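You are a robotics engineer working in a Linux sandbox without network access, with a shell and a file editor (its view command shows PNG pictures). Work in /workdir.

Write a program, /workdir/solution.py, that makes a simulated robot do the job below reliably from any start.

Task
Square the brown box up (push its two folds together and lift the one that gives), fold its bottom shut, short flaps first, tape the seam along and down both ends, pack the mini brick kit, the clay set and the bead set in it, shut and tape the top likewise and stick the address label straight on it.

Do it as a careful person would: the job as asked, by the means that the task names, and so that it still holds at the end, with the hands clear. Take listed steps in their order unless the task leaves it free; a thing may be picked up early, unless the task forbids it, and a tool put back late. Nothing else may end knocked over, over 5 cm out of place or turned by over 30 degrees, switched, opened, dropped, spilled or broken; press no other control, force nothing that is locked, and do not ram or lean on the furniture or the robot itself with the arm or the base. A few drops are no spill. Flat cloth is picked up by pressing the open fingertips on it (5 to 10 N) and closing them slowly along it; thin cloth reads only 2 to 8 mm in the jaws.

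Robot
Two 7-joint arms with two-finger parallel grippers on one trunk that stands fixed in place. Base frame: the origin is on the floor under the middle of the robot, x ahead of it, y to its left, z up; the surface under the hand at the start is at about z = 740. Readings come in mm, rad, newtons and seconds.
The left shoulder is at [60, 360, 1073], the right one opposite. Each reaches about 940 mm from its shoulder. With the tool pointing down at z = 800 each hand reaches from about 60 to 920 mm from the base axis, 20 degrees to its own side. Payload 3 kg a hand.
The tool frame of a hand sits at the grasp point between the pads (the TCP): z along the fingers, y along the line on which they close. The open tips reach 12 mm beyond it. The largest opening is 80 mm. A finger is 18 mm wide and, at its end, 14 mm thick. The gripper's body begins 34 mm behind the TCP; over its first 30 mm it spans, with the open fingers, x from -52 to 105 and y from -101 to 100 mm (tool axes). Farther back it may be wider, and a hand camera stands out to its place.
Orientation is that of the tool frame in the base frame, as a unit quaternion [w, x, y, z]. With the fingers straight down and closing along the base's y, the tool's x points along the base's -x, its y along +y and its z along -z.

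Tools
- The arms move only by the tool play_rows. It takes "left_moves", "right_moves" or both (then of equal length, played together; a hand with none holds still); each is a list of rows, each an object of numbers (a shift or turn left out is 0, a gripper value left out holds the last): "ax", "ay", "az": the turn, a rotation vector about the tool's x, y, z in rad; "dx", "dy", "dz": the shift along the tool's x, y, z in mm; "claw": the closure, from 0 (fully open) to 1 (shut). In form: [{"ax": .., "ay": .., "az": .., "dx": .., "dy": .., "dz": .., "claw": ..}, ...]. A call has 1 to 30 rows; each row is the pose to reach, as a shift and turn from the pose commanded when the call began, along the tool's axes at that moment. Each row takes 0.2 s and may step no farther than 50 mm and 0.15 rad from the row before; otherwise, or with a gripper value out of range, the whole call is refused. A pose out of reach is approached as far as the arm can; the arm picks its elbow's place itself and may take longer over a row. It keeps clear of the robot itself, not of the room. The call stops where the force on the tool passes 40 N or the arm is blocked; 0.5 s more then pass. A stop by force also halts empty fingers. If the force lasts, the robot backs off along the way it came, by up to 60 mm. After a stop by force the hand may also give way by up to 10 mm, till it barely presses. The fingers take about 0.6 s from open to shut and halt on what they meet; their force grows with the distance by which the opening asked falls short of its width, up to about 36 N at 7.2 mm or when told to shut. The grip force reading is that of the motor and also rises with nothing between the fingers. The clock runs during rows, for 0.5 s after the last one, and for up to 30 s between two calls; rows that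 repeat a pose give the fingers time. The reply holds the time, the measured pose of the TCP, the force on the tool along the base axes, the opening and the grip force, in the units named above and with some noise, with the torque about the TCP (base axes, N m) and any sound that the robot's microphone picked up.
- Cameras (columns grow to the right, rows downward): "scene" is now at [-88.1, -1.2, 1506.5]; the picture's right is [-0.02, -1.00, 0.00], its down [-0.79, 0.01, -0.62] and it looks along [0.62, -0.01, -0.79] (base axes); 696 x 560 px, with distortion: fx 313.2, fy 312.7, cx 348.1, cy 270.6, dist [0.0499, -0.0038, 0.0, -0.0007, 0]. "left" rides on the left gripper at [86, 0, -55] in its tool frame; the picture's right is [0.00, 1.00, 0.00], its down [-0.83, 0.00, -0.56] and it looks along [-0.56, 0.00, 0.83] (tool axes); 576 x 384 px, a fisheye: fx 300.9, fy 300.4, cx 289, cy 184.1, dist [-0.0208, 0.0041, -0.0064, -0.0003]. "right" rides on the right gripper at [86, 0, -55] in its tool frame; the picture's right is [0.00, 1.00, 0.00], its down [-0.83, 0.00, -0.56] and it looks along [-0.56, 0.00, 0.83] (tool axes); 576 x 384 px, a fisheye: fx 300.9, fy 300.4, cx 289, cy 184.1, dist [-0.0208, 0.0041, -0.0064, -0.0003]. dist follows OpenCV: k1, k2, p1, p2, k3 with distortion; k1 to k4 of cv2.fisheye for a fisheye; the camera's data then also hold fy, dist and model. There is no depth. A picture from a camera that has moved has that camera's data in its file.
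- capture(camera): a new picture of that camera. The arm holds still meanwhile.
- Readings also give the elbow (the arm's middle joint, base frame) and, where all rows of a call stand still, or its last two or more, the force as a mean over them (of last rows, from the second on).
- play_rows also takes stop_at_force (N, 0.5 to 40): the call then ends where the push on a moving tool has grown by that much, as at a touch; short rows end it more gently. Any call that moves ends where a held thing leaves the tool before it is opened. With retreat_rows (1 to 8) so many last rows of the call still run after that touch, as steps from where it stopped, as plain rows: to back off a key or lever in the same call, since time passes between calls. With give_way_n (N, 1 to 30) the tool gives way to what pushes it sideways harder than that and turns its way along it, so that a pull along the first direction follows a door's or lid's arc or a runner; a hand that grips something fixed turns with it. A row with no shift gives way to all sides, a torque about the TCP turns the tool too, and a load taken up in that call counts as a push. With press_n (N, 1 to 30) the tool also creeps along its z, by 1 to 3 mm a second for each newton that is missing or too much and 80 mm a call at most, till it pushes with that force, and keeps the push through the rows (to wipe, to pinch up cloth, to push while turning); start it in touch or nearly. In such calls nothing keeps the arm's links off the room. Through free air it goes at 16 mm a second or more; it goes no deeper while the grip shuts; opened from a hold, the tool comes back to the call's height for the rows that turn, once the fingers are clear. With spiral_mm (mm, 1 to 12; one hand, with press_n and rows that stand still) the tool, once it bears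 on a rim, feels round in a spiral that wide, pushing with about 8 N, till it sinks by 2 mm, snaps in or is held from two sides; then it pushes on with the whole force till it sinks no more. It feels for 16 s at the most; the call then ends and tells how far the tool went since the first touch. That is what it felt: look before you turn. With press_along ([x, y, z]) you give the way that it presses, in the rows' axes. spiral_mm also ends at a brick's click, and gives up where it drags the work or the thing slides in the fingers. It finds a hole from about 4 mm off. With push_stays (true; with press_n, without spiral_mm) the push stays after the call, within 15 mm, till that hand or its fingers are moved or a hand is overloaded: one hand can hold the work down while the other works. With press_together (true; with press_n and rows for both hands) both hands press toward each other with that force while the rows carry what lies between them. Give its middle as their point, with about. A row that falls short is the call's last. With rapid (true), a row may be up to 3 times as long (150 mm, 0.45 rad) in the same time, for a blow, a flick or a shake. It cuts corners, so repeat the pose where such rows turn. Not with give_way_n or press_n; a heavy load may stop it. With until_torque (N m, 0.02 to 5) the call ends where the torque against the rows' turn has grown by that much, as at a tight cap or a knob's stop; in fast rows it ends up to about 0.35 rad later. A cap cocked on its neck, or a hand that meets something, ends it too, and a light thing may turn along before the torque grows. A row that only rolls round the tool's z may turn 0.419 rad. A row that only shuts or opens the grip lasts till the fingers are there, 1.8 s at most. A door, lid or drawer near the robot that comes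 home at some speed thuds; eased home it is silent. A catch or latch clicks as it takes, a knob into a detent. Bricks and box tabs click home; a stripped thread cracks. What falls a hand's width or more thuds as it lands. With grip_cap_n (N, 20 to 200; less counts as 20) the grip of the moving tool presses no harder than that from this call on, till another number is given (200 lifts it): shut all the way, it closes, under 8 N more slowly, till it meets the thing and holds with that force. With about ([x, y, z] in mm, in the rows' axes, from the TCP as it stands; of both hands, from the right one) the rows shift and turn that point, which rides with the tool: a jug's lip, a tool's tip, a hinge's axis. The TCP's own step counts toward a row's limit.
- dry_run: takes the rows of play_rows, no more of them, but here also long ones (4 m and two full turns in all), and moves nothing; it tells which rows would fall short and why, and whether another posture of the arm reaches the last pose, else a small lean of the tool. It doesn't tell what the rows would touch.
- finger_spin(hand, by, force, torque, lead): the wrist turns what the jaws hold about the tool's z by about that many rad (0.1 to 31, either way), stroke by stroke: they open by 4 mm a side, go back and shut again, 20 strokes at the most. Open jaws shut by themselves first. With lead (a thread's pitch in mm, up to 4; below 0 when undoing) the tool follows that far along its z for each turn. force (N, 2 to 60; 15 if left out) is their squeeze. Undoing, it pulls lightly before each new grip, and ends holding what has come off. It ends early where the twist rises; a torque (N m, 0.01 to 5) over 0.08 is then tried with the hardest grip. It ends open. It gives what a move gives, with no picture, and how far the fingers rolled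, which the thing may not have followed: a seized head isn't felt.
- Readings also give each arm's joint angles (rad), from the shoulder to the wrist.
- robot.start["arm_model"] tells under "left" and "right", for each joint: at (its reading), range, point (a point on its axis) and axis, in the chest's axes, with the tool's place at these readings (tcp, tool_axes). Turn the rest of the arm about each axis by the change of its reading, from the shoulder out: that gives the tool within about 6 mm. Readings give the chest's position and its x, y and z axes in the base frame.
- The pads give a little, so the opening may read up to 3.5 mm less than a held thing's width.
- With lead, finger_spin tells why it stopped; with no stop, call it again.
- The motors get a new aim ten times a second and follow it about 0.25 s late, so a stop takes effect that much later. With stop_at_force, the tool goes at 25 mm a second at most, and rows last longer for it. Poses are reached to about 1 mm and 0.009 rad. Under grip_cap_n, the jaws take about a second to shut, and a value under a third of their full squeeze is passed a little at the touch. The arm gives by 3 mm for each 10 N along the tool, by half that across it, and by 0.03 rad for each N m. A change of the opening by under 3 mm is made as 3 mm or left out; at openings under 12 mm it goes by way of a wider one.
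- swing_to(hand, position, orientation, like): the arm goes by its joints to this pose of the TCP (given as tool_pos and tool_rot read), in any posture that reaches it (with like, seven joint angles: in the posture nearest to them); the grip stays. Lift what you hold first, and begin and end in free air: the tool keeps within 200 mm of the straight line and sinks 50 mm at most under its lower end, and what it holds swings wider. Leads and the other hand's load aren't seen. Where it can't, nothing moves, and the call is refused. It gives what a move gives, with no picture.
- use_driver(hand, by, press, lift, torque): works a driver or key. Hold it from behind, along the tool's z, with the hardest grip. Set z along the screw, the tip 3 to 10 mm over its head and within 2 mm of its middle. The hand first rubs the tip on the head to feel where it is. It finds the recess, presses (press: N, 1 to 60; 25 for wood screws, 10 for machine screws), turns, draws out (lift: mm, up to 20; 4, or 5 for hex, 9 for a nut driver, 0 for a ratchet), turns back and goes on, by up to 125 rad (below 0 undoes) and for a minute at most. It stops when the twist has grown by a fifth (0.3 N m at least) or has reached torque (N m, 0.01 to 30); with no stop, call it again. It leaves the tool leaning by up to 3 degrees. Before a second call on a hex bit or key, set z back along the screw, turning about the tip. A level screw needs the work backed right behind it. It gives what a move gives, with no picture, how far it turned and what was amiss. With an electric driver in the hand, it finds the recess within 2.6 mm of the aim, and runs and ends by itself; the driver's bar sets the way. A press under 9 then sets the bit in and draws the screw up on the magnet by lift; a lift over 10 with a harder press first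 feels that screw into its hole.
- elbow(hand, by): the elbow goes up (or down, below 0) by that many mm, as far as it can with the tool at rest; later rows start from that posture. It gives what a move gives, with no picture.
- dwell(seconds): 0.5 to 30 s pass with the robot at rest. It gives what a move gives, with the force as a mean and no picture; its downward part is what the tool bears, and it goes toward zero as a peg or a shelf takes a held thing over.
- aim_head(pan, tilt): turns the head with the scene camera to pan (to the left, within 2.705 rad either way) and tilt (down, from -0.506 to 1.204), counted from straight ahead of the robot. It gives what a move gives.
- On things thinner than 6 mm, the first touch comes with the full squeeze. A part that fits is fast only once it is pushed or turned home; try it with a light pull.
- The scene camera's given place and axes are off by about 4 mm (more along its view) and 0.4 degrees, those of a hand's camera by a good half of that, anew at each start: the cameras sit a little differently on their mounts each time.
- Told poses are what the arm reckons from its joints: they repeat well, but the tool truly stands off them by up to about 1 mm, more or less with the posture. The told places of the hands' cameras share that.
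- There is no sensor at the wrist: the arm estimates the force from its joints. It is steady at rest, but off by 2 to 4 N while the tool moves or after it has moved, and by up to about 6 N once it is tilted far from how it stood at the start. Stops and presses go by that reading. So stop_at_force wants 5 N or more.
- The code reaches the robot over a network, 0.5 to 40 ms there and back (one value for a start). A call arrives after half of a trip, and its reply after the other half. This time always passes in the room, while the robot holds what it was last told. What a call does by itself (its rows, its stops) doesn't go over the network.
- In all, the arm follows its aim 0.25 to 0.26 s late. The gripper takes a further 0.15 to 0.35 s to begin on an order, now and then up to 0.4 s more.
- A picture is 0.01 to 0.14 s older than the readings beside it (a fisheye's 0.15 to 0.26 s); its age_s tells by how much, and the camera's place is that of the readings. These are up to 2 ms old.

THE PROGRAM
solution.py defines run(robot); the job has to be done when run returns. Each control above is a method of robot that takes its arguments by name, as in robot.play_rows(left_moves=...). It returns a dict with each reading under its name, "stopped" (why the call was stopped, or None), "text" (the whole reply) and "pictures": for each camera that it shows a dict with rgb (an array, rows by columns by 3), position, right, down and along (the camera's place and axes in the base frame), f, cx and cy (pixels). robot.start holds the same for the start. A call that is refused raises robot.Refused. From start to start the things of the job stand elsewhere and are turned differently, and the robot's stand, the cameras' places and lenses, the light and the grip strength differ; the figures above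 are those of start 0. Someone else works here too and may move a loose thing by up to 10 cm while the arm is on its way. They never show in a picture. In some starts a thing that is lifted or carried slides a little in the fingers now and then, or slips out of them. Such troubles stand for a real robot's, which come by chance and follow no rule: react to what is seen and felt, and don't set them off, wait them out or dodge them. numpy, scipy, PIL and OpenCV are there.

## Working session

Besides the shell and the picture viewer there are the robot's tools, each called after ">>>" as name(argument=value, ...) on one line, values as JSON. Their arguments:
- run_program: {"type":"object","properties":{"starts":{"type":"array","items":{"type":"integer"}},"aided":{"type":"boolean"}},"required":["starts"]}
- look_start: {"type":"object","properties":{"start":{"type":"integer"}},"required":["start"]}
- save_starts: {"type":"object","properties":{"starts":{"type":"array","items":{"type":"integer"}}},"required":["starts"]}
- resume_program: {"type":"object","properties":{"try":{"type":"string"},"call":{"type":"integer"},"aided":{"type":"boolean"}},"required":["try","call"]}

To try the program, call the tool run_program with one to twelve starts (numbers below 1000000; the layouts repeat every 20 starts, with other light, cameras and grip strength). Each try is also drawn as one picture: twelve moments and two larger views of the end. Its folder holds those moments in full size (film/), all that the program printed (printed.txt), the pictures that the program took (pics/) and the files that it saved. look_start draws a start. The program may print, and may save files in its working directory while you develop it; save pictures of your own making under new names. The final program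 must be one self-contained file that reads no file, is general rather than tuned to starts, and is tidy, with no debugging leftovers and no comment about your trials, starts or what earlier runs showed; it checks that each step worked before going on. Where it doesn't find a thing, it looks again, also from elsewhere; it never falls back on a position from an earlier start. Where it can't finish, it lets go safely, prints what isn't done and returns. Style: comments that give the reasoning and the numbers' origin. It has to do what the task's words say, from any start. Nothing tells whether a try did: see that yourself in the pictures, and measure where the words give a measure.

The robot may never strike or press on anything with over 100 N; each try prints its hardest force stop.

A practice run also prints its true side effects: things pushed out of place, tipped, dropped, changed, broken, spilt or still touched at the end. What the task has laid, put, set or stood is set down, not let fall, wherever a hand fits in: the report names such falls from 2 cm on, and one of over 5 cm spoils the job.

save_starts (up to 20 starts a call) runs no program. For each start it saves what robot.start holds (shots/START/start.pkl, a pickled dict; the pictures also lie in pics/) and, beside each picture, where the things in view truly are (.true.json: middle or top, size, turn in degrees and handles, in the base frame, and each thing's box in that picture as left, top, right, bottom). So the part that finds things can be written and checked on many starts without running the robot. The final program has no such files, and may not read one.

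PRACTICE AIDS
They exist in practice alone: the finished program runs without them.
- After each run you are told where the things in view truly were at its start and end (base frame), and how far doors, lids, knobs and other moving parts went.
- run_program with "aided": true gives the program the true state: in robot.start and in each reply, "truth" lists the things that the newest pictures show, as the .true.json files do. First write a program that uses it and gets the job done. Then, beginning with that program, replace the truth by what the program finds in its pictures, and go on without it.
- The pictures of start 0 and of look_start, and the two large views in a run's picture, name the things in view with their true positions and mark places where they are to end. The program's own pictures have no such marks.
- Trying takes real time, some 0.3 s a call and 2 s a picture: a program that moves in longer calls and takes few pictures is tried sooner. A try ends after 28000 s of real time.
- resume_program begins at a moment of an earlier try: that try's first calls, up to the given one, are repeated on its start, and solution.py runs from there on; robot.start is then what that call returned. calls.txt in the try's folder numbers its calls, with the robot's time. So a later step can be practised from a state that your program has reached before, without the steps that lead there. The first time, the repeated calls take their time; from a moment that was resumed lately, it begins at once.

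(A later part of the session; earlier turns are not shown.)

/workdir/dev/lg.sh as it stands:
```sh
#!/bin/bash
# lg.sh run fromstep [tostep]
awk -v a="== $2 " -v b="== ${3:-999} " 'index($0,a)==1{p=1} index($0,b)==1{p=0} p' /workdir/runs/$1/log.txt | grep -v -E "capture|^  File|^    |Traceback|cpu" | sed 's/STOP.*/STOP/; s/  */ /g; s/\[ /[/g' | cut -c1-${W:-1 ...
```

```bash
cd /workdir; W=250 dev/lg.sh 056_start46 6 9 | sed 's/box\[\(.\{40\}\).*/box[\1/' | grep -v dry | tail -n +28 | head -60
```

```text
 #176 203s enter L[418 -226 943] F[-1 2 17] w80.0 R[564 -310 1160] F[0 4 0] w63.8 
 refit [438.9 -180.1 67.4] -> [437.8 -179.9 70.8] skew 0.9 flaps [90. 90. 90. 90. 2. 2. 4. 6.] match 0.91 true [441. -181.5 876. -109. 90. ]
== 7 fetch_gun (call 179, 203s)
 #180 206s enter L[418 -226 943] F[-2 2 18] w80.0 R[400 -616 1130] F[-2 3 3] w63.8 
 #182 209s take_gun L[418 -226 943] F[-1 1 18] w80.0 R[399 -617 879] F[0 3 0] w63.8 
 find tape gun: [428.7 -592.7 10.7] (0.0s) err [-0.3 3.3 0.7]
 #184 210s take_gun L[418 -226 943] F[-1 1 19] w80.0 R[386 -619 814] F[0 2 1] w63.8 
 #185 212s take_gun L[418 -226 943] F[-1 1 19] w80.0 R[385 -618 769] F[1 0 0] w63.8 
 #186 214s grip L[418 -226 943] F[-1 0 18] w80.0 R[385 -618 769] F[1 0 1] w31.8 
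 #187 215s take_gun L[418 -226 943] F[-1 0 19] w80.0 R[403 -615 769] F[1 1 1] w31.8 
 #188 217s grip L[418 -226 943] F[-1 0 19] w80.0 R[403 -615 769] F[0 2 4] w21.8 gun@[-28 17 9] y10 t0 g39 
 #189 220s take_gun L[418 -226 943] F[-3 0 20] w80.0 R[380 -560 886] F[2 2 -4] w21.8 T[-0. -0.2 0.7] gun@[-29 17 9] y71 t90 g39 
== 8 start_tape (call 189, 220s)
 #190 227s start_tape L[418 -226 943] F[-2 0 20] w80.0 R[496 -33 1121] F[0 2 -6] w24.4 T[0.4 0.1 0.5] gun@[-26 9 5] y-7 t79 g39 
 #191 228s start_tape L[418 -226 943] F[-2 1 20] w80.0 R[502 5 1115] F[0 2 -5] w24.4 T[0.3 -0.1 0.6] gun@[-25 10 6] y-67 t79 g39 
 #192 229s start_tape L[419 -226 945] F[-3 2 6] w80.0 R[500 6 1084] F[1 4 -1] w24.0 T[0.2 -0.3 0.4] gun@[-24 8 4] y-64 t76 g40 gap44(8, 15) ql[-0.1 1.2 1.4 2. -2. 1. 1.3] qr[0.2 0.6 0.3 1.4 0.7 2. 0.8] STOP
<run_path>.Stopped: stopped in row 4 (right hand): the force on the tool passed its limit at 44 N (the readings are from after the stop); the commanded pose is now the measured one

 #193 230s clear_hands L[420 -226 973] F[0 -1 3] w80.0 gun@[-24 9 4] y-64 t76 g39 box[360 -156 876] y-108 w89 b94,93,70,65 t0,
 #194 232s rise L[420 -227 1038] F[0 0 0] w80.0 gun@[-24 9 4] y-65 t76 g39 gap21(20, 7) box[360 -156 876] y-108 w89 b94,93,54,54 t0,
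 #195 232s grip L[420 -227 1037] F[0 0 0] w80.0 gun@[-24 9 4] y-65 t76 g39 gap20(20, 7) 
 #196 234s clear_hands R[499 4 1114] F[1 2 -5] w24.0 gun@[-24 8 4] y-65 t76 g39 gap27(20, 7) box[360 -157 876] y-108 w89 b94,93,53,54 t0,
 #197 234s rise R[490 0 1114] F[1 2 -6] w24.0 T[0.5 -0.1 0.3] gun@[-24 9 4] y-64 t76 g39 gap36(9, 17) box[357 -161 876] y-108 w89 b94,93,53,54 t0,
 #198 235s rise R[487 -1 1130] F[0 1 -3] w24.0 T[0.3 -0.1 0.5] gun@[-24 9 4] y-64 t76 g39 gap37(9, 17) box[357 -162 876] y-108 w89 b94,93,52,53 t0,
 #199 240s swing swing_to R[379 -560 1159] F[0 5 -5] w23.8 T[0.1 -0.1 0.7] gun@[-24 9 2] y54 t94 g39 qr[-0.1 0.5 -0.6 1.6 -0. 2.8 -2.1] box[325 -251 876] y-129 w89 b94,93,51,53 t0,
 #201 241s set_down R[380 -560 1158] F[1 3 -5] w23.8 T[0.1 -0.1 0.6] gun@[-24 9 2] y54 t94 g39 
 #202 248s set_down R[399 -616 786] F[2 0 3] w24.0 T[-0.2 1. 0.1] gun@[-24 9 4] y-6 t12 g39 
 #203 248s feel R[399 -616 783] F[4 2 4] w24.0 T[-0.4 1.4 0.2] gun@[-24 9 5] y-6 t11 g39 
 #204 249s feel R[398 -616 780] F[3 -1 6] w24.0 T[-0.4 1.3 0.3] gun@[-24 8 5] y-6 t10 g39 
 #205 250s feel R[399 -616 777] F[2 2 5] w24.2 T[-0.6 1.1 0.4] gun@[-24 9 5] y-6 t9 g39 
 #206 250s feel R[399 -616 775] F[3 1 5] w24.4 T[-0.3 1.4 0.3] gun@[-24 9 5] y-6 t8 g39 
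 #207 251s feel R[399 -616 774] F[2 2 9] w24.4 T[-0.3 1.3 0.2] gun@[-24 9 6] y-6 t7 g39 
 #208 253s grip R[399 -616 774] F[0 3 1] w38.2 T[-0.4 -0.3 0.1] 
 #209 254s set_down R[399 -616 868] F[1 2 2] w38.2 
 #210 256s grip R[399 -616 868] F[2 3 1] w80.0 
 #211 258s rise L[420 -228 1127] F[-2 0 -2] w80.0 T[-0.1 -0.6 -0. ] R[401 -615 1130] F[1 2 1] w80.0 
 #212 262s enter L[491 119 1129] F[1 -1 0] w80.0 R[500 -441 1131] F[0 2 0] w80.0 
 find tape gun: [422.9 -597.7 -5.1] (0.0s) err [-0.1 2.3 0.9]
 #217 263s enter L[491 119 1129] F[1 -1 0] w64.0 box[325 -251 876] y-129 w88 b94,93,51,53 t0,
 #218 269s swing swing_to R[388 -612 1130] F[1 1 1] w80.0 qr[1.4 0.9 -2.3 2.5 0.9 1.3 -1.3] 
 #219 270s enter L[491 119 1129] F[0 -2 0] w64.0 R[388 -612 1130] F[1 1 2] w64.0 
 #221 272s take_gun R[388 -612 879] F[1 1 1] w64.0 
 find tape gun: [424.3 -596.6 -5.1] (0.0s) err [1.3 3.4 0.9]
 #223 273s take_gun R[376 -610 814] F[0 2 0] w64.0 
 #224 276s take_gun R[376 -609 769] F[1 0 2] w64.0 
 #225 277s grip R[376 -609 769] F[1 0 2] w32.0 
 #226 278s take_gun R[394 -611 769] F[-2 2 1] w32.2 
 #227 280s grip R[394 -611 769] F[-1 2 0] w22.0 T[-0.5 -0.1 0. ] gun@[-29 17 9] y-6 t0 g39 
 #228 284s take_gun R[380 -560 885] F[2 2 -6] w21.8 T[0.2 -0.2 0.7] gun@[-29 17 9] y71 t90 g39 box[311 -234 876] y-134 w88 b94,93,51,53 t0,
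 #229 285s set_down R[380 -560 884] F[2 2 -4] w21.8 T[0.2 -0.3 0.8] gun@[-29 17 9] y71 t90 g39 box[311 -233 876] y-134 w88 b94,93,51,53 t0,
 #230 289s set_down R[399 -616 784] F[-1 1 -3] w21.8 gun@[-28 18 9] y11 t0 g39 
 #231 290s feel R[399 -616 782] F[1 3 -2] w21.8 T[-0.5 0.2 0.2] gun@[-28 18 9] y11 t0 g39 
 #232 290s feel R[399 -616 779] F[0 3 -3] w21.8 T[-0.5 0.2 -0. ] gun@[-28 17 9] y11 t0 g39 
 #233 291s feel R[399 -616 776] F[0 1 -4] w21.8 gun@[-28 18 9] y11 t0 g39 
 #234 292s feel R[399 -616 773] F[2 2 -1] w21.8 gun@[-29 17 10] y11 t0 g39 
 #235 292s feel R[400 -616 771] F[2 2 -3] w21.8 T[-0.3 0.5 0.2] gun@[-29 17 9] y11 t0 g39 
 #236 293s feel R[400 -616 769] F[2 2 -1] w21.8 T[-0.4 0.3 0.1] gun@[-29 18 9] y11 t0 g39 
 #237 294s feel R[399 -616 769] F[1 1 5] w21.8 T[-0. 0.5 0.1] gun@[-29 17 9] y11 t0 g39 
 #238 296s grip R[400 -616 769] F[0 3 3] w63.6 T[-0.5 0.1 0.1] 
 #239 297s set_down R[400 -616 869] F[2 0 0] w63.6 
```

```bash
cd /workdir; for s in 51 54; do echo $s; grep -E "find|MOVED|^==|refit" runs/056_start$s/log.txt | cut -c1-150 | head -75 | grep -v "refit" | awk '{printf "%s; ", $0} END{print ""}' | sed 's/  */ /g; s/([0-9.]*s)//g'; done
```

```text
51
== 0 survey (call 0, 0s); find brown box: [ 402. -136.4 97. ]  err [-5.4 1. 0. ]; find brown box: [ 406.4 -131.5 97.1]  err [-0.9 5.9 0.1]; find brown box: [ 401.6 -136.7 97. ]  err [-5.8 0.7 0. ]; find brown box: [ 401.4 -136.6 97.1]  err [-6. 0.8 0.1]; find brick kit: [445.9 206.6 21.9]  err [-4.1 3.6 -0.1]; find clay set: [681.4 -30.5 89.5]  err [-3.6 2.5 0.5]; find bead set: [ 672.4 -273.5 83.5]  err [-2.6 0.5 0.5]; find tape gun: [ 586.2 -579.5 1.5]  err [0.2 0.5 1.5]; find address label: [655.9 145. 167.3]  err [-3.1 3. 0.3]; find leaflet: [ 802.5 -253.9 -2.3] ; == 1 reach_folds (call 12, 5s); find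 brown box: [ 406.9 -137.2 96.6]  err [-0.5 0.1 -0.4]; == 2 open_up (call 20, 16s); == 3 set_creases (call 35, 35s); == 4 turn_bottom_up (call 59, 68s); == 5 fold_short_flaps (call 88, 105s); == 6 fold_long_flaps (call 100, 123s); == 7 fetch_gun (call 136, 164s); find tape gun: [ 588.1 -579.5 1.4]  err [2.1 0.5 1.4]; == 8 start_tape (call 147, 183s); == 9 make_way (call 172, 211s); == 10 finish_tape (call 178, 217s); == 11 cut_tape (call 207, 248s); == 12 return_gun (call 217, 259s); == 13 lay_down (call 228, 273s); == 14 stand_up (call 262, 313s); == 15 bring_near (call 295, 352s); find bead set: [ 676.3 -274.6 83.3]  err [ 1.3 -0.6 0.3]; MOVED bead set [675.0, -274.0, 757.0] -> [613.0, -201.0, 757.0] yaw -97.0->-96.0 tilt 0 hand at 52; find bead set: NO ; find bead set: NO ; find bead set: NO ; find bead set: [ 609.2 -199.5 84.5]  err [-3.8 1.5 0.5]; find tape gun: [ 586.6 -578.3 2.6]  err [0.6 0.7 1.6]; find brick kit: [445.4 207.8 21.8]  err [-4.6 4.8 -0.2]; find clay set: [680.9 -29.2 89.9]  err [-4.1 3.8 0.9]; find bead set: NO ; find bead set: NO ; find bead set: [ 609.5 -200.9 84.5]  err [-3.5 0.1 0.5]; == 15 bring_near (call 347, 389s); find tape gun: [ 586.6 -578.5 2.6]  err [0.6 0.5 1.6]; find brick kit: [445.8 207. 22.1]  err [-4.2 4. 0.1]; find clay set: [680.6 -29.5 90. ]  err [-4.4 3.5 1. ]; find bead set: NO ; find bead set: NO ; find bead set: [ 609.1 -199.6 84.5]  err [-3.9 1.4 0.5]; == 15 bring_near (call 376, 410s); == end (call 380, 420s); 
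54
== 0 survey (call 0, 0s); find brown box: [587.8 -94.6 116.1]  err [ 1.5 -3.3 0.1]; find brown box: [592.1 -95. 116.2]  err [ 5.9 -3.6 0.2]; find brown box: [587.5 -94.6 116.1]  err [ 1.3 -3.2 0.1]; find brown box: [587.5 -94.8 116.2]  err [ 1.2 -3.4 0.2]; find brick kit: [416.3 355.5 18.8]  err [-1.7 -0.5 -0.2]; find clay set: [454.4 193.6 22.3]  err [ 0.4 -1.4 0.3]; find bead set: [730.3 136.6 174.9]  err [ 1.3 -0.4 -1.1]; find tape gun: [ 595.8 -440.9 19.2]  err [ 1.8 -0.9 0.2]; find address label: [692.7 250.1 183. ]  err [ 0.7 -0.9 0. ]; find leaflet: NO ; == 1 reach_folds (call 12, 8s); find brown box: [586.2 -92.3 116.5]  err [-0. -0.9 0.5]; == 2 open_up (call 20, 19s); == 3 set_creases (call 36, 39s); == 4 turn_bottom_up (call 60, 72s); == 5 fold_short_flaps (call 91, 112s); == 6 fold_long_flaps (call 103, 131s); == 7 fetch_gun (call 140, 175s); find tape gun: [ 593.8 -438.6 20.1]  err [-0.2 1.4 1.1]; == 8 start_tape (call 151, 193s); == 9 make_way (call 176, 224s); == 10 finish_tape (call 183, 230s); == 11 cut_tape (call 214, 263s); == 12 return_gun (call 224, 275s); == 13 lay_down (call 235, 289s); == 14 stand_up (call 267, 325s); find tape gun: [ 592.1 -439.4 20.9]  err [ 0.1 -0.4 0.9]; find brick kit: [416.5 355.7 18.9]  err [-1.5 -0.3 -0.1]; find clay set: [454.9 194.7 22.7]  err [ 0.9 -0.3 0.7]; find bead set: [730.8 137.4 174.4]  err [ 1.8 0.4 -1.6]; == 14 stand_up (call 286, 344s); find tape gun: NO ; find tape gun: NO ; find tape gun: [ 593.4 -439.6 21.9]  err [ 1.4 -0.6 1.9]; find brick kit: [416.5 355.8 18.7]  err [-1.5 -0.2 -0.3]; find clay set: [454.9 194.8 22.8]  err [ 0.9 -0.2 0.8]; find bead set: [730.8 137.5 173.9]  err [ 1.8 0.5 -2.1]; == 14 stand_up (call 317, 371s); == end (call 321, 387s); 
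```

```bash
cd /workdir; wc -l src/*; cat src/1_geometry.py src/2_arms.py
```

```text
   123 src/1_geometry.py
   128 src/2_arms.py
   176 src/3_vision.py
   258 src/4_things.py
   379 src/5_paths.py
   258 src/6_rig.py
   199 src/7_plan.py
   734 src/8_job.py
  2255 total
"""Square, close, tape, pack and label a cardboard box with two arms.

Lengths are mm, angles degrees (joints rad), forces N, all in the base frame.  A pose is a pair
(position, rotation matrix).  A place is (x, y, yaw) on the table.
"""
import contextlib
import itertools
import math
import re

import cv2
import numpy as np
from scipy.spatial.distance import cdist
from scipy.spatial.transform import Rotation

X, Y, Z = np.eye(3)
HANDS = ("left", "right")
TABLE = 740.0


class Trouble(Exception):
    """A step did not work and cannot be mended."""


# ---------------------------------------------------------------------------------- geometry
def vec(*parts):
    return np.array(parts, float)


def norm(v):
    return float(np.linalg.norm(v))


def unit(v):
    return np.asarray(v, float) / norm(v)


def cosd(angle):
    return math.cos(math.radians(angle))


def sind(angle):
    return math.sin(math.radians(angle))


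def wrap(angle, period=360):
    return (angle + period / 2) % period - period / 2


def apart(place, other):
    """How far two places differ, a degree counting as 2 mm."""
    return math.hypot(*(place - other)[:2], 2 * wrap(place[2] - other[2]))


def heading(yaw):
    return vec(cosd(yaw), sind(yaw), 0)


def yaw_of(v):
    return math.degrees(math.atan2(v[1], v[0]))


def turn(axis, angle):
    return Rotation.from_rotvec(unit(axis) * math.radians(angle)).as_matrix()


def rotvec(R):
    return Rotation.from_matrix(R).as_rotvec()


def lean(toward, angle=0.0):
    """Fingers down, tipped by `angle` toward a level direction; the camera is on the other side."""
    z = toward * sind(angle) - Z * cosd(angle)
    x = -toward * cosd(angle) - Z * sind(angle)
    return np.column_stack([x, np.cross(z, x), z])


def put(point, R, spot):
    """The pose with orientation R in which `spot` (tool axes) is at `point`."""
    return point - R @ spot, R


def blend(a, b, share):
    return (a[0] + (b[0] - a[0]) * share,
            a[1] @ Rotation.from_rotvec(rotvec(a[1].T @ b[1]) * share).as_matrix())


def subdivide(paths, shift, swing):
    """Cuts the hands' paths into the same number of steps of at most `shift` mm and `swing` rad."""
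    out = {hand: [path[0]] for hand, path in paths.items()}
    for ends in zip(*(zip(path, path[1:]) for path in paths.values())):
        n = max(1, math.ceil(max(max(norm(b[0] - a[0]) / shift, norm(rotvec(a[1].T @ b[1])) / swing)
                                 for a, b in ends) - 1e-6))
        for hand, (a, b) in zip(paths, ends):
            out[hand] += [blend(a, b, (k + 1) / n) for k in range(n)]
    return out


def raised(pose, height):
    return vec(pose[0][0], pose[0][1], max(pose[0][2], height)), pose[1]


def shifted(pose, shift):
    return pose[0] + shift, pose[1]


def brick(xs, ys, zs):
    """The corners of an axis-parallel block."""
    return np.array(list(itertools.product(xs, ys, zs)), float)


def drum(x, y, radius, zs):
    """Corners that stand for an upright cylinder."""
    return np.array([(x + radius * cosd(a), y + radius * sind(a), z)
                     for a in range(0, 360, 15) for z in zs])


def placed(parts, place):
    """Parts given about a point on the table, moved to `place`."""
    R = turn(Z, place[2])
    return [part @ R.T + (place[0], place[1], TABLE) for part in parts]


# ---------------------------------------------------------------------------------- the arms
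# Balls (x, y, z, radius; tool axes) that wrap the gripper's body, camera and wrist.
HAND_BALLS = np.array([(0, 70, -70, 38), (0, -70, -70, 38), (0, 0, -70, 46), (90, 0, -65, 22),
                       (0, 0, -125, 55), (0, 0, -175, 58), (0, 0, -235, 55)], float)
MAST = vec(-200, 0)


class Arm:
    """One arm's kinematics, for many postures at once.

    The robot follows rows with the least joint motion, so where a path takes the joints depends on
    the posture it starts from.  Playing the path here first shows which postures stay off the limits.
    """

    def __init__(self, start, hand):
        model = start["arm_model"][hand]
        chest, origin = np.array(start["chest axes"]).T, np.array(start["chest position"])
        self.zero = np.array(model["at"])
        self.low, self.high = np.array(model["range"]).T
        self.points = np.array(model["point"]) @ chest.T + origin
        self.axes = np.array([unit(a) for a in model["axis"]]) @ chest.T
        self.tcp = chest @ model["tcp"] + origin
        self.tool = Rotation.from_matrix(chest @ np.array(model["tool_axes"]).T).as_matrix()
        self.cross = np.array([np.cross(np.eye(3), a) for a in self.axes])

    def forward(self, q):
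        """TCP, tool axes, joint points and joint axes of the postures q."""
        angle = (q - self.zero)[..., None, None]
        turns = np.eye(3) + np.sin(angle) * self.cross + (1 - np.cos(angle)) * (self.cross @ self.cross)
        R = turns[:, 0]
        points, axes = [np.broadcast_to(self.points[0], (len(q), 3))], [R @ self.axes[0]]
        for j in range(1, 7):
            points.append(points[-1] + R @ (self.points[j] - self.points[j - 1]))
            axes.append(R @ self.axes[j])
            R = R @ turns[:, j]
        tcp = points[-1] + R @ (self.tcp - self.points[6])
        return tcp, R @ self.tool, np.stack(points, 1), np.stack(axes, 1)

    def approach(self, q, pose, damping=1e-4):
        """One least-motion step toward a pose; also the miss (m or rad) before that step."""
        tcp, R, points, axes = self.forward(q)
        twist = pose[1] @ R.transpose(0, 2, 1)
        sine = (twist - twist.transpose(0, 2, 1))[:, (2, 0, 1), (1, 2, 0)] / 2
        size = np.linalg.norm(sine, axis=1) + 1e-12
        angle = np.arctan2(size, (np.trace(twist, axis1=1, axis2=2) - 1) / 2)
        miss = np.hstack([(pose[0] - tcp) / 1000, sine * (angle / size)[:, None]])
        jacobian_t = np.concatenate([np.cross(axes, tcp[:, None] - points) / 1000, axes], 2)
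        gram = jacobian_t.transpose(0, 2, 1) @ jacobian_t + damping * np.eye(6)
        step = (jacobian_t @ np.linalg.solve(gram, miss[..., None]))[..., 0]
        step *= np.minimum(1, 0.5 / (np.abs(step).max(1, keepdims=True) + 1e-9))
        return np.clip(q + step, self.low, self.high), np.abs(miss).max(1)

    def postures(self, pose, tries=140):
        """A spread of the postures that reach a pose."""
        q = self.low + (self.high - self.low) * np.random.default_rng(0).uniform(0.1, 0.9, (tries, 7))
        for k in range(28):
            q, miss = self.approach(q, pose, 1e-2 if k < 18 else 1e-5)
        found = np.zeros((0, 7))
        for posture in q[miss < 1e-3]:
            if (np.abs(found - posture).max(1) > 0.12).all():
                found = np.vstack([found, posture])
        return found

    def follow(self, q, poses):
        """Plays a path of short steps from the postures q.  Gives each one's ease and its postures along the way.

        Ease is the least distance (rad) to a joint limit; it is cut where joints race (near a
        singularity), where the elbow hangs low over the table and where the path is not reached.
        """
        ease, trail = np.full(len(q), 0.5), []
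        for pose in poses:
            before = q
            for _ in range(2):
                q = self.approach(q, pose)[0]
            tcp, _, points, _ = self.forward(q)
            room = np.minimum(q - self.low, self.high - q)
            room[:, 3] = np.minimum(room[:, 3], q[:, 3] - 0.47)  # there the arm is straight
            room[:, 5] = np.minimum(room[:, 5], abs(q[:, 5]) - 0.1)  # past a straight wrist, postures are unforeseeable
            ease = np.minimum.reduce([ease, room.min(1), 0.75 - 1.5 * np.abs(q - before).max(1),
                                      0.6 - np.linalg.norm(tcp - pose[0], axis=1) / 3, (points[:, 3, 2] - 1000) / 200])
            trail.append(q)
        return ease, np.array(trail)

    def balls(self, q):
        """Centres (one row of them for each posture) and radii of balls that wrap the arm."""
        tcp, R, points, axes = self.forward(q)
        shoulder, elbow, wrist = points[:, 1], points[:, 3], points[:, 5]
        back = axes[:, 4] * np.sign(((elbow - wrist) * axes[:, 4]).sum(1, keepdims=True))
        links = [shoulder - Z * 110, shoulder - Z * 220, wrist + back * 300, wrist + back * 210]
        links += [shoulder + (points[:, 2] - shoulder) * share for share in (0.35, 0.7)]
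        for side in (1, -1):  # the joints' housings stand out along their axes
            links += [shoulder + side * 60 * axes[:, 1], elbow + side * 58 * axes[:, 3],
                      wrist + side * 35 * axes[:, 5], wrist + back * 105 + side * 35 * axes[:, 5]]
        hand = tcp[:, None] + np.einsum("nij,kj->nki", R, HAND_BALLS[:, :3])
        return np.concatenate([np.stack(links, 1), hand], 1), np.r_[[63] * len(links), HAND_BALLS[:, 3]]

    def elbow_room(self, trail):
        """Like ease, but from the head's mast and the arm's own shoulder; near those the robot swings the elbow off."""
        centres, radii = self.balls(trail.reshape(-1, 7))
        shoulder, outer = [0, 1, 6, 10], [2, 3, 8, 9, *range(12, 21)]
        mast = (np.linalg.norm(centres[..., :2] - MAST, axis=2) - radii).min(1)
        own = (np.linalg.norm(centres[:, outer, None] - centres[:, None, shoulder], axis=3)
               - radii[outer, None] - radii[shoulder]).min((1, 2))
        return np.minimum(mast - 30, own - 10).reshape(len(trail), -1).min(0) / 170


def gaps(left, right):
    """The least distance between the arms for each pair of postures; centres are by (step, posture, ball)."""
    least = np.inf
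    for a, b in zip(left[0], right[0]):
        spans = cdist(a.reshape(-1, 3), b.reshape(-1, 3)).reshape(*a.shape[:2], *b.shape[:2])
        least = np.minimum(least, (spans - left[1][:, None, None] - right[1]).min((1, 3)))
    return least


def hand_points(opening):
    """Points (tool axes) that cover the fingers, the gripper's body, its camera and the wrist."""
    inner = opening / 2
    ring = np.array([(cosd(a), sind(a), 0) for a in range(0, 360, 30)])
    return np.vstack([
        brick((-9, 9), (-inner - 14, -inner, inner, inner + 14), (12, -5)),
        brick((-10, 10), (-inner - 25, inner + 25), (-25,)),
        brick((-25, 25), np.linspace(-101, 101, 7), (-37, -70, -105)),
        brick((-52,), (-16, 16), (-45, -85)),
        brick((50, 75, 105), (-12, 12), (-50, -80)),
        ring * 70 - Z * 130, ring * 62 - Z * 200, ring * 62 - Z * 270])
```

```bash
cd /workdir; cat src/6_rig.py src/7_plan.py
```

```text
# ---------------------------------------------------------------------------------- the robot
class Stopped(Trouble):
    """The robot ended a move early."""


class Rig:
    """The robot, commanded in poses of the base frame."""

    TRAVEL = 1130  # hands cross the table and change posture this high, 110 mm over the standing box

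    def __init__(self, robot):
        self.robot, self.reply = robot, robot.start
        self.arms = {hand: Arm(robot.start, hand) for hand in HANDS}
        self.aim = {hand: self.pose(hand) for hand in HANDS}
        self.first = {hand: self.joints(hand)[0] for hand in HANDS}
        self.casts = {}   # each camera's picture of the table's grey
        self.shifts = {}  # corrections to the cameras' told places
        self.sounds = ""

    def call(self, control, **arguments):
        self.reply = getattr(self.robot, control)(**arguments)
        self.sounds += "".join(line for line in self.reply["text"].splitlines() if line.startswith("heard"))
        return self.reply

    def pose(self, hand):
        w, x, y, z = self.reply[hand + "_tool_rot"]
        return np.array(self.reply[hand + "_tool_pos"]), Rotation.from_quat([x, y, z, w]).as_matrix()

    def joints(self, hand):
        return np.array([self.reply[hand + "_joint angles"]])

    def force(self, hand):
        return np.array(self.reply[hand + "_ft_force"])

    def torque(self, hand):
        return np.array(self.reply[hand + "_wrist_torque"])

    def opening(self, hand):
        return self.reply[hand + "_grip_width"]

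    def rows(self, hand, poses, claw=None):
        """Poses as the robot takes them: shifts and turns from the hand's aim."""
        origin, axes = self.aim[hand]
        return [dict(zip(("dx", "dy", "dz", "ax", "ay", "az", "claw"),
                         map(float, [*axes.T @ (p - origin), *rotvec(axes.T @ R), *[claw] * (claw is not None)])))
                for p, R in poses]

    def move(self, paths, pace=45, claw=None, **options):
        """Plays {hand: [pose, ...]} at no more than `pace` mm a row (0.2 s).  `claw` may differ by hand."""
        claws = claw if isinstance(claw, dict) else dict.fromkeys(HANDS, claw)
        steps = subdivide({hand: [self.aim[hand], *path] for hand, path in paths.items()}, pace, 0.14)
        for first in range(1, max(map(len, steps.values())), 30):
            batch = {hand: poses[first:first + 30] for hand, poses in steps.items()}
            reply = self.call("play_rows", **{hand + "_moves": self.rows(hand, poses, claws[hand])
                                              for hand, poses in batch.items()}, **options)
            self.aim.update({hand: poses[-1] for hand, poses in batch.items()})
            if reply["stopped"] or "out of reach" in reply["text"]:
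                self.aim.update({hand: self.pose(hand) for hand in (HANDS if reply["stopped"] else batch)})
                raise Stopped(reply["stopped"] or "a pose was out of reach")

    def go(self, poses, pace=45, claw=None):
        self.move({hand: [pose] for hand, pose in poses.items()}, pace, claw)

    def grip(self, hand, claw, force=200):
        self.move({hand: [self.aim[hand]] * 2}, claw=claw, grip_cap_n=force)

    def feel(self, poses, push, goal, depths):
        """Goes to poses(depth), depth by depth, till push() has grown by `goal`.  Gives that depth, or None."""
        before = push()
        for depth in depths:
            self.go(poses(depth))
            if push() - before >= goal:
                return depth
        return None

    # ------------------------------------------------------------------------------ postures
    def overhead(self, hand, pose, height=TRAVEL):
        """A pose raised to the travelling height, and drawn in where the arm could not reach it there."""
        position, R = raised(pose, height)
        reach = position - R[:, 2] * 250 - self.arms[hand].points[1]  # from the shoulder to the wrist, 740 mm at the most
        spare = math.sqrt(max(720 ** 2 - reach[2] ** 2, 0)) / norm(reach[:2])
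        return position + vec(*reach[:2], 0) * min(spare - 1, 0), R

    def scores(self, paths, entering, staying):
        """The ease of playing paths side by side, for each left posture with each right one; and those postures.

        A hand that is `entering` comes to its path from above, as it stands (None) or after a swing.  One
        that is `staying` goes on from where it is.  Any other is free to choose its posture later.
        """
        steps = subdivide({hand: [self.aim[hand] if hand in staying else self.overhead(hand, path[0]), *path]
                           for hand, path in paths.items()}, 40, 0.14)
        lead = subdivide({hand: [self.aim[hand], steps[hand][0]] for hand in entering}, 40, 0.14)
        count, waiting = max(map(len, steps.values())), max(map(len, lead.values()), default=0)
        eases, postures, hopeful, balls = {}, {}, {}, {}
        for hand, arm in self.arms.items():
            now = self.joints(hand)
            ease, starts, trail = vec(0.5), [None], np.tile(now, (count, 1, 1))
            if hand in staying:
                ease, trail = arm.follow(now, steps[hand])
                ease = vec(0.5) if entering else ease  # it has no choice, so it is only in the other's way
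            elif hand in entering:
                lead_ease, way = arm.follow(now, lead[hand])
                starts = np.vstack([way[-1], arm.postures(steps[hand][0])])
                ease, trail = arm.follow(starts, steps[hand])
                ease[0] = min(ease[0], lead_ease[0])
                # A swing takes time and is less foreseeable, so it has to be clearly better.
                ease[1:] -= np.clip(ease[1:], 0, 0.5) * (0.4 + 0.03 * np.abs(starts[1:] - now).sum(1))
                starts = [None, *starts[1:]]
            elif hand in paths:
                starts = np.vstack([now, arm.postures(steps[hand][0])])
                ease, trail = arm.follow(starts, steps[hand])
            if isinstance(paths, Laden):
                ease = np.minimum(ease, np.maximum(arm.elbow_room(trail[::2]), 0.01))
            trail = np.concatenate([np.tile(now, (waiting, len(ease), 1)), trail])
            if hand in entering:
                trail[:waiting, 0] = way[:, 0]
            hopeful[hand] = ease > min(ease.max(), 0) - 0.05
            centres, radii = arm.balls(trail[::2, hopeful[hand]].reshape(-1, 7))
            eases[hand], postures[hand] = ease, starts
            balls[hand] = centres.reshape(-1, hopeful[hand].sum(), len(radii), 3), radii
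        score = np.minimum.outer(eases["left"], eases["right"])
        if entering or staying or len(paths) == 2:
            room = np.full(score.shape, -9.0)  # the robot stops by itself where these balls come within 30 mm
            room[np.ix_(hopeful["left"], hopeful["right"])] = (gaps(balls["left"], balls["right"]) - 30) / 100
            score = np.minimum(score, room)
        return score + 1e-3 * np.add.outer(eases["left"], eases["right"]), postures

    def choices(self, paths, entering=(), staying=()):
        """Ways to play paths, the best first: (ease, {hand: posture to swing to beforehand, or None}).

        `paths` may be a list of such, which the left hand plays from one posture while the right one changes its own.
        """
        first, *others = paths if isinstance(paths, list) else [paths]
        score, postures = self.scores(first, entering, staying)
        for other in others:
            score = np.minimum(score, self.scores(other, entering, staying)[0].max(1, keepdims=True))
        order = np.dstack(np.unravel_index(np.argsort(-score, axis=None), score.shape))[0]
        return [(score[i, j], {"left": postures["left"][i], "right": postures["right"][j]}) for i, j in order]

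    def swing(self, hand, pose, posture):
        x, y, z, w = map(float, Rotation.from_matrix(pose[1]).as_quat())
        reply = self.call("swing_to", hand=hand, position=pose[0].tolist(), orientation=[w, x, y, z],
                          like=posture.tolist())
        self.aim[hand] = self.pose(hand) if reply["stopped"] else pose
        if reply["stopped"]:
            raise Stopped(reply["stopped"])

    def jams(self, paths):
        """The hands whose arms the robot itself foresees getting stuck on these paths, which the model here can miss."""
        for shift, swing in ((45, 0.15), (70, 0.22), (100, 0.3), (180, 0.6), (400, 1.2)):
            steps = subdivide({hand: [self.aim[hand], *path] for hand, path in paths.items()}, shift, swing)
            if max(map(len, steps.values())) <= 31:
                break
        text = self.robot.dry_run(**{hand + "_moves": self.rows(hand, poses[1:31]) for hand, poses in steps.items()})["text"]
        if len(paths) == 2 and "meet the other arm" in text:
            return HANDS
        return [hand for hand in paths if re.search(hand + r" hand would fall short[^\n]*at its end", text)]

    def enter(self, paths, claw=None, hands=HANDS, staying=()):
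        """Brings the hands over the starts of their paths, in postures from which these can be played."""
        ahead = paths[0] if isinstance(paths, list) else paths
        above = {hand: self.overhead(hand, ahead[hand][0]) for hand in hands if hand in ahead}
        self.rise(above)
        refused, jamming = [], []

        def untried(postures):
            """No swing that was refused, and not the same postures as when the arms would have jammed."""
            def alike(hand, q):
                return np.abs((self.joints(hand) if postures[hand] is None else postures[hand]) - q).max() < 0.3

            return not (any(postures[hand] is not None and alike(hand, q) for hand, q in refused)
                        or any(all(alike(hand, q) for hand, q in stuck.items()) for stuck in jamming))

        for attempt in range(9):
            ease, postures = next((option for option in self.choices(paths, above, staying) if untried(option[1])), (-1, {}))
            try:
                if attempt == 0 and ease < 0 or attempt == 4:
                    self.untangle(above)
                    refused = []
                elif ease > -0.15:
                    swings = [hand for hand in above if postures[hand] is not None]
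                    if len(swings) < len(above):
                        self.go({hand: pose for hand, pose in above.items() if hand not in swings}, claw=claw)
                    for hand in swings:
                        refused.append((hand, postures[hand]))
                        self.swing(hand, above[hand], postures[hand])
                        refused.pop()
                    if swings and claw is not None:
                        self.go(above, claw=claw)
                    stuck = {hand: self.joints(hand) for hand in self.jams({hand: ahead[hand] for hand in (*above, *staying)})
                             if hand in above}
                    if not stuck or len(jamming) > 2:
                        return
                    jamming.append(stuck)
            except (Stopped, self.robot.Refused):
                continue
        if not jamming:
            raise Trouble("the arms find no posture for the next step")

    def ways_up(self, hand):
        """Other ways up than the straight one: out from the shoulder, for an arm that is folded tight, and tipping."""
        low, (position, R) = raised(self.aim[hand], 950), self.overhead(hand, self.aim[hand], 1040)
        out = unit((position - self.arms[hand].points[1]) * (1, 1, 0))
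        tips = [np.eye(3)] + [turn(heading(yaw), 30) for yaw in range(0, 360, 60)]
        return [[shifted(low, out * far / 2), (position + out * far, tip @ R)] for tip in tips for far in (0, 80, 160)]

    def rise(self, hands):
        """Lifts the hands to the travelling height; less where the arms would jam, but clear of the standing box."""
        if all(self.aim[hand][0][2] > self.TRAVEL - 1 for hand in hands):
            return
        for height in (self.TRAVEL, 1080, 1040, 1000):
            paths = {hand: [raised(self.aim[hand], 950), self.overhead(hand, self.aim[hand], height)] for hand in hands}
            if self.choices(paths, staying=hands)[0][0] > 0:
                break
        with contextlib.suppress(Stopped):
            self.move(paths)
        for hand in hands:
            if self.aim[hand][0][2] < 980:
                ways = self.ways_up(hand)
                self.move({hand: next((way for way in ways if not self.jams({hand: way})), ways[0])})

    def untangle(self, hands):
        """Takes the hands out to their own sides, with the elbows up as the robot started.

        The robot refuses a swing for which it finds no way; from another place it mostly finds one.
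        """
        self.rise(hands)
        for hand in hands:
            side = vec(470, SIDES[hand] * 330 - 100, self.TRAVEL)
            for via in (side, side + (90, 0, 60), side + (0, SIDES[hand] * 150, 120), None):
                try:
                    self.swing(hand, (side, lean(X)), self.first[hand])
                    break
                except (Stopped, self.robot.Refused):
                    if via is not None:
                        with contextlib.suppress(Stopped):
                            self.go({hand: (via, self.aim[hand][1])})

    # ------------------------------------------------------------------------------ cameras
    def look(self, *cameras):
        """New views.  The robot's own parts are masked out of them."""
        views = []
        for camera in cameras:
            picture = self.robot.capture(camera=camera)["pictures"][camera]
            balls = [(vec(60, y, 780), 110) for y in (360, -360)]  # the arms' feet
            for hand, arm in self.arms.items():
                if hand != camera:
                    centres, radii = arm.balls(self.joints(hand))
                    balls += zip(centres[0], radii + 14)
                (tcp, R), half = self.pose(hand), self.opening(hand) / 2
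                balls += [(tcp + R @ (0, side * (half + y), z), radius) for side in (1, -1)
                          for y, z, radius in ((7, 4, 17), (13, -12, 19), (17, -27, 21))]
                balls += [(tcp + R @ (0, y, -63), 40) for y in range(-90, 91, 20)]
            views.append(View(picture, balls, self.casts.get(camera), self.shifts.get(camera, 0.0)))
            self.casts.setdefault(camera, views[-1].grey)
        return views


# ---------------------------------------------------------------------------------- the plan
def sweep(paths, opening=60):
    """The points that the hands pass through on {hand: [pose, ...]}, as far as they are low enough to meet anything."""
    points = np.vstack([swept(path, hand_points(opening)) for path in paths.values()])
    return points[points[:, 2] < TABLE + 285]


class Planner:
    """Chooses where on the table each stage is done, by the room there and by what the arms can do."""

    ROOM = 5      # the least distance planned from anything; the cameras err by 2 to 3 mm
    EASY = 0.12   # rad from the joints' limits that is good enough
    GUN_POINTS = (np.vstack(GUN_BODY) - GUN_GRIP) @ GUN_GRASP[1]  # the held gun, in tool axes

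    def __init__(self, rig, edge, gun, fixed, loose):
        self.rig, self.edge, self.gun, self.fixed, self.loose = rig, edge, gun, fixed, loose

    def inside(self, point):
        """How far a point lies in from the table's near edge."""
        return (vec(point[0], point[1], TABLE) - self.edge[0]) @ self.edge[1]

    def ease(self, *stages):
        """The ease of the hardest of these paths; the rest are not played once one is hopeless."""
        worst = 0.5
        for paths in stages:
            worst = min(worst, self.rig.choices(paths)[0][0])
            if worst < 0:
                break
        return worst

    def pick(self, options, points, stages):
        """The first option that has room and is easy, else the easiest.  Those with sets in the way come later."""
        fixed, loose = Obstacles(self.fixed), Obstacles(self.loose)

        def roomy():
            later = []
            for rank, option in enumerate(options):
                while later and later[0][0] < rank - 40:
                    yield later.pop(0)[1]
                swept_points = points(option)
                if swept_points[:, 2].min() > TABLE - 3 and fixed.room(swept_points) > self.ROOM:
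                    if loose.room(swept_points) > self.ROOM:
                        yield option
                    else:
                        later.append((rank, option))
            yield from (option for _, option in later)

        best = (0.0, None)
        for tried, option in enumerate(itertools.islice(roomy(), 90)):
            best = max(best, (self.ease(*stages(option)), option), key=lambda pair: pair[0])
            if best[0] >= (self.EASY if tried < 14 else self.EASY / 2):
                break
        if best[1] is None:
            raise Trouble("there is no place on the table where the arms can do the next step")
        return best[1]

    @staticmethod
    def slide_points(place, goal):
        return np.vstack([edge_points(placed([FLAT], place + (goal - place) * share)) for share in (0.3, 0.6, 1)])

    @staticmethod
    def flat_points(place):
        return np.vstack([sweep(squaring(place), 48), edge_points(placed([FLAT], place)), sweep(first_hold(place), 30)])

    def flat_place(self, place):
        """Where the box can be squared: where it lies, or the shortest slide away."""
        shifts = sorted(itertools.product(range(-75, 76, 15), range(-90, 91, 15), range(-32, 33, 8)),
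                        key=lambda s: math.hypot(s[0], s[1], 3 * s[2]))
        fixed = Obstacles(self.fixed)
        places = (place + shift for shift in shifts if not any(shift)
                  or self.inside(place + shift) > 110 and fixed.room(self.slide_points(place, place + shift)) > 3)
        return self.pick(places, self.flat_points, lambda place: [squaring(place), first_hold(place)])

    def work_stages(self, box):
        """The hands' paths for shutting and taping a box where it stands."""
        box = box.with_flaps(0, -87 * (box.tilt == 0))
        return [shutting(box, self.gun.place), both(short_flaps(box, SHORT_TRACK))] + [both(splay(box))] * box.splayed

    def work_points(self, box):
        (tape, flaps), *others = self.work_stages(box)
        splayed = box.with_flaps(0, -87 * (box.tilt == 0)).parts()
        return np.vstack([sweep({"left": tape["left"]}), *map(sweep, [flaps, *others]), edge_points(splayed[:1] + splayed[5:]),
                          swept(gun_run(box)[:2], self.GUN_POINTS)])

    @staticmethod
    def carry_points(carry):
        goal = edge_points(carry.goal.parts())
        return np.vstack([sweep(carry.whole(), 30), goal[goal[:, 2] > TABLE]])

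    def places(self, best, xs, ys, yaws):
        """Places on a grid, the nearest to `best` first; the box's seam has to be well over the table."""
        grid = [vec(*place) for place in itertools.product(xs, ys, yaws) if self.inside(place) > 88]
        return sorted(grid, key=lambda place: norm((place - best) * (1, 0.5, 4)))

    def work_places(self, box, tilt):
        """The right arm gets its wrist round the gun only near the robot, with the box turned toward it."""
        others = Obstacles([thing for thing in self.fixed if thing is not self.gun])
        for place in self.places((430, -180, 68), range(400, 501, 10), range(-300, -59, 30), (54, 61, 68, 75)):
            shut = box.moved(place, tilt).with_flaps(90, 90)
            fetching = swept(gun_way(shut, self.gun.place), np.vstack([hand_points(64), self.GUN_POINTS]))
            if min(Obstacles([shut.obstacle()]).room(fetching), others.room(fetching),
                   others.room(sweep({"right": gun_run(shut)}))) > self.ROOM:
                yield place

    def to_bottom_work(self, box):
        """The carry that stands the lying box on its top flaps, where its bottom can be shut and taped."""
        def points(carry):
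            return np.vstack([self.carry_points(carry), self.work_points(carry.goal), sweep(both(back(carry).arrive()), 30)])

        def back(carry):
            return Carry(carry.goal, carry.goal.moved(carry.goal.place, 90), 65)

        carries = (Carry(box, box.moved(place, 180), roll) for place in self.work_places(box, 180) for roll in (-25, -10))
        return self.pick(carries, points, lambda carry: [both(back(carry).arrive()), carry.whole(), *self.work_stages(carry.goal)])

    def to_side(self, box):
        """The carry that lays it down again, squarely before the robot, where the next grip is easy."""
        def onward(carry):
            return Carry(carry.goal, carry.goal.moved(carry.goal.place, 0), 65)

        places = self.places((490, -170, 90), range(380, 581, 20), range(-320, -59, 20), (80, 90, 100, 110))
        return self.pick((Carry(box, box.moved(place, 90), 65) for place in places if self.inside(place) > 115),
                         lambda carry: np.vstack([self.carry_points(carry), self.carry_points(onward(carry))]),
                         lambda carry: [carry.whole(), onward(carry).whole()])

    def to_upright(self, box):
        places = [box.place] + self.places(box.place, range(380, 581, 20), range(-320, -59, 20), (80, 90, 100, 110))
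        return self.pick((Carry(box, box.moved(place, 0), roll) for place in places for roll in (65, 75)),
                         self.carry_points, lambda carry: [carry.whole()])

    def top_work(self, box):
        """Where the upright box can be packed, shut and taped."""
        return self.pick((box.moved(place) for place in self.work_places(box, 0)), self.work_points, self.work_stages)

    def in_the_way(self, thing, points, boxes):
        """Whether a set lies among the points, or so near to a box that it could not be picked up."""
        near = Obstacles(boxes)
        return min(Obstacles([thing]).room(points), near.room(edge_points(placed(thing.shape, thing.place))),
                   max(set_grasp(thing, thing.place, end, near)[1] for end in (1, -1))) < self.ROOM

    def on_table(self, points):
        """The table is known to reach as far to the left as the things on it."""
        leftmost = max(thing.place[1] for thing in self.fixed + self.loose) + 40
        return min(map(self.inside, points)) > 0 and points[:, 1].mean() < leftmost

    def aside(self, thing, points, boxes):
        """The nearest place for a set that is clear of the points and the boxes, with room for the fingers beside it."""
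        others = Obstacles([other for other in self.fixed + self.loose + boxes if other is not thing])
        spare = Thing(thing.name, thing.colour, thing.shape)
        for shift in sorted(itertools.product(range(-240, 241, 20), range(-240, 241, 20), (0, -30, 30, -60, 60, 90)), key=norm):
            spare.place = thing.place + shift
            block = edge_points(placed(thing.shape, spare.place), 15)
            if self.on_table(block) and others.room(block) > 12 and Obstacles([spare]).room(points) > 18 \
                    and all(set_grasp(thing, spare.place, end, others)[1] >= 5 for end in (1, -1)):
                return spare.place
        raise Trouble(f"there is no room to set the {thing.name} aside")

    def grasp(self, thing, place, onward):
        """The best way to pick up a set at `place` and follow onward(grasp): (score, hand, grasp, paths).

        The score is below 0 where the hand has no room or the arm no posture.
        """
        others, options = Obstacles(self.fixed), []
        for hand, end in itertools.product(HANDS, (1, -1)):
            grasp, room = set_grasp(thing, place, end, others)
            pose = grasp_at(place, grasp)
            path = [pose, raised(pose, 1010), *onward(grasp)]
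            paths = alone(hand, path + [self.rig.overhead(hand, path[-1])])
            options.append((min(self.ease(paths), 0.3, 0.3 * room / self.ROOM), hand, grasp, paths))
        return max(options, key=lambda option: option[0])

    def freer_place(self, thing, onward):
        """The nearest place, a straight slide away, where a set can be picked up with ease; or None."""
        others, shoulders = Obstacles(self.fixed), [arm.points[1][:2] for arm in self.rig.arms.values()]

        def block(place):
            return edge_points(placed(thing.shape, place), 15)

        least = min(others.room(block(thing.place)), self.ROOM) - 1
        for shift in sorted(itertools.product(range(-160, 161, 20), range(-160, 161, 20), [0]), key=norm)[5:]:
            place = thing.place + shift
            if cdist([place[:2]], shoulders).min() < 780 and self.on_table(block(place)) \
                    and all(others.room(block(between)) > least for between in np.linspace(thing.place, place, 9)) \
                    and max(set_grasp(thing, place, end, others)[1] for end in (1, -1)) >= self.ROOM \
                    and self.grasp(thing, place, onward)[0] > self.EASY:
                return place
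        return None

    def fingertips(self, thing, goal):
        """How a hand can bear on a set all the way to `goal`: (hand, along, orientation).  Leaning, it reaches farther."""
        def path(option):
            hand, *spot = option
            poses = [on_set(thing, place, *spot) for place in (thing.place, goal)]
            return alone(hand, [shifted(poses[0], Z * 90), *poses, shifted(poses[1], Z * 90)])

        end, yaws = SETS[thing.name][1] / 2 - 10, sorted(range(-160, 181, 20), key=abs)
        options = ((hand, along, lean(-heading(yaw), -tip)) for along in (0, end, -end) for yaw in yaws
                   for tip in (2, 20, 40) for hand in HANDS)
        return self.pick(options, lambda option: sweep(path(option), 8), lambda option: [path(option)])
```

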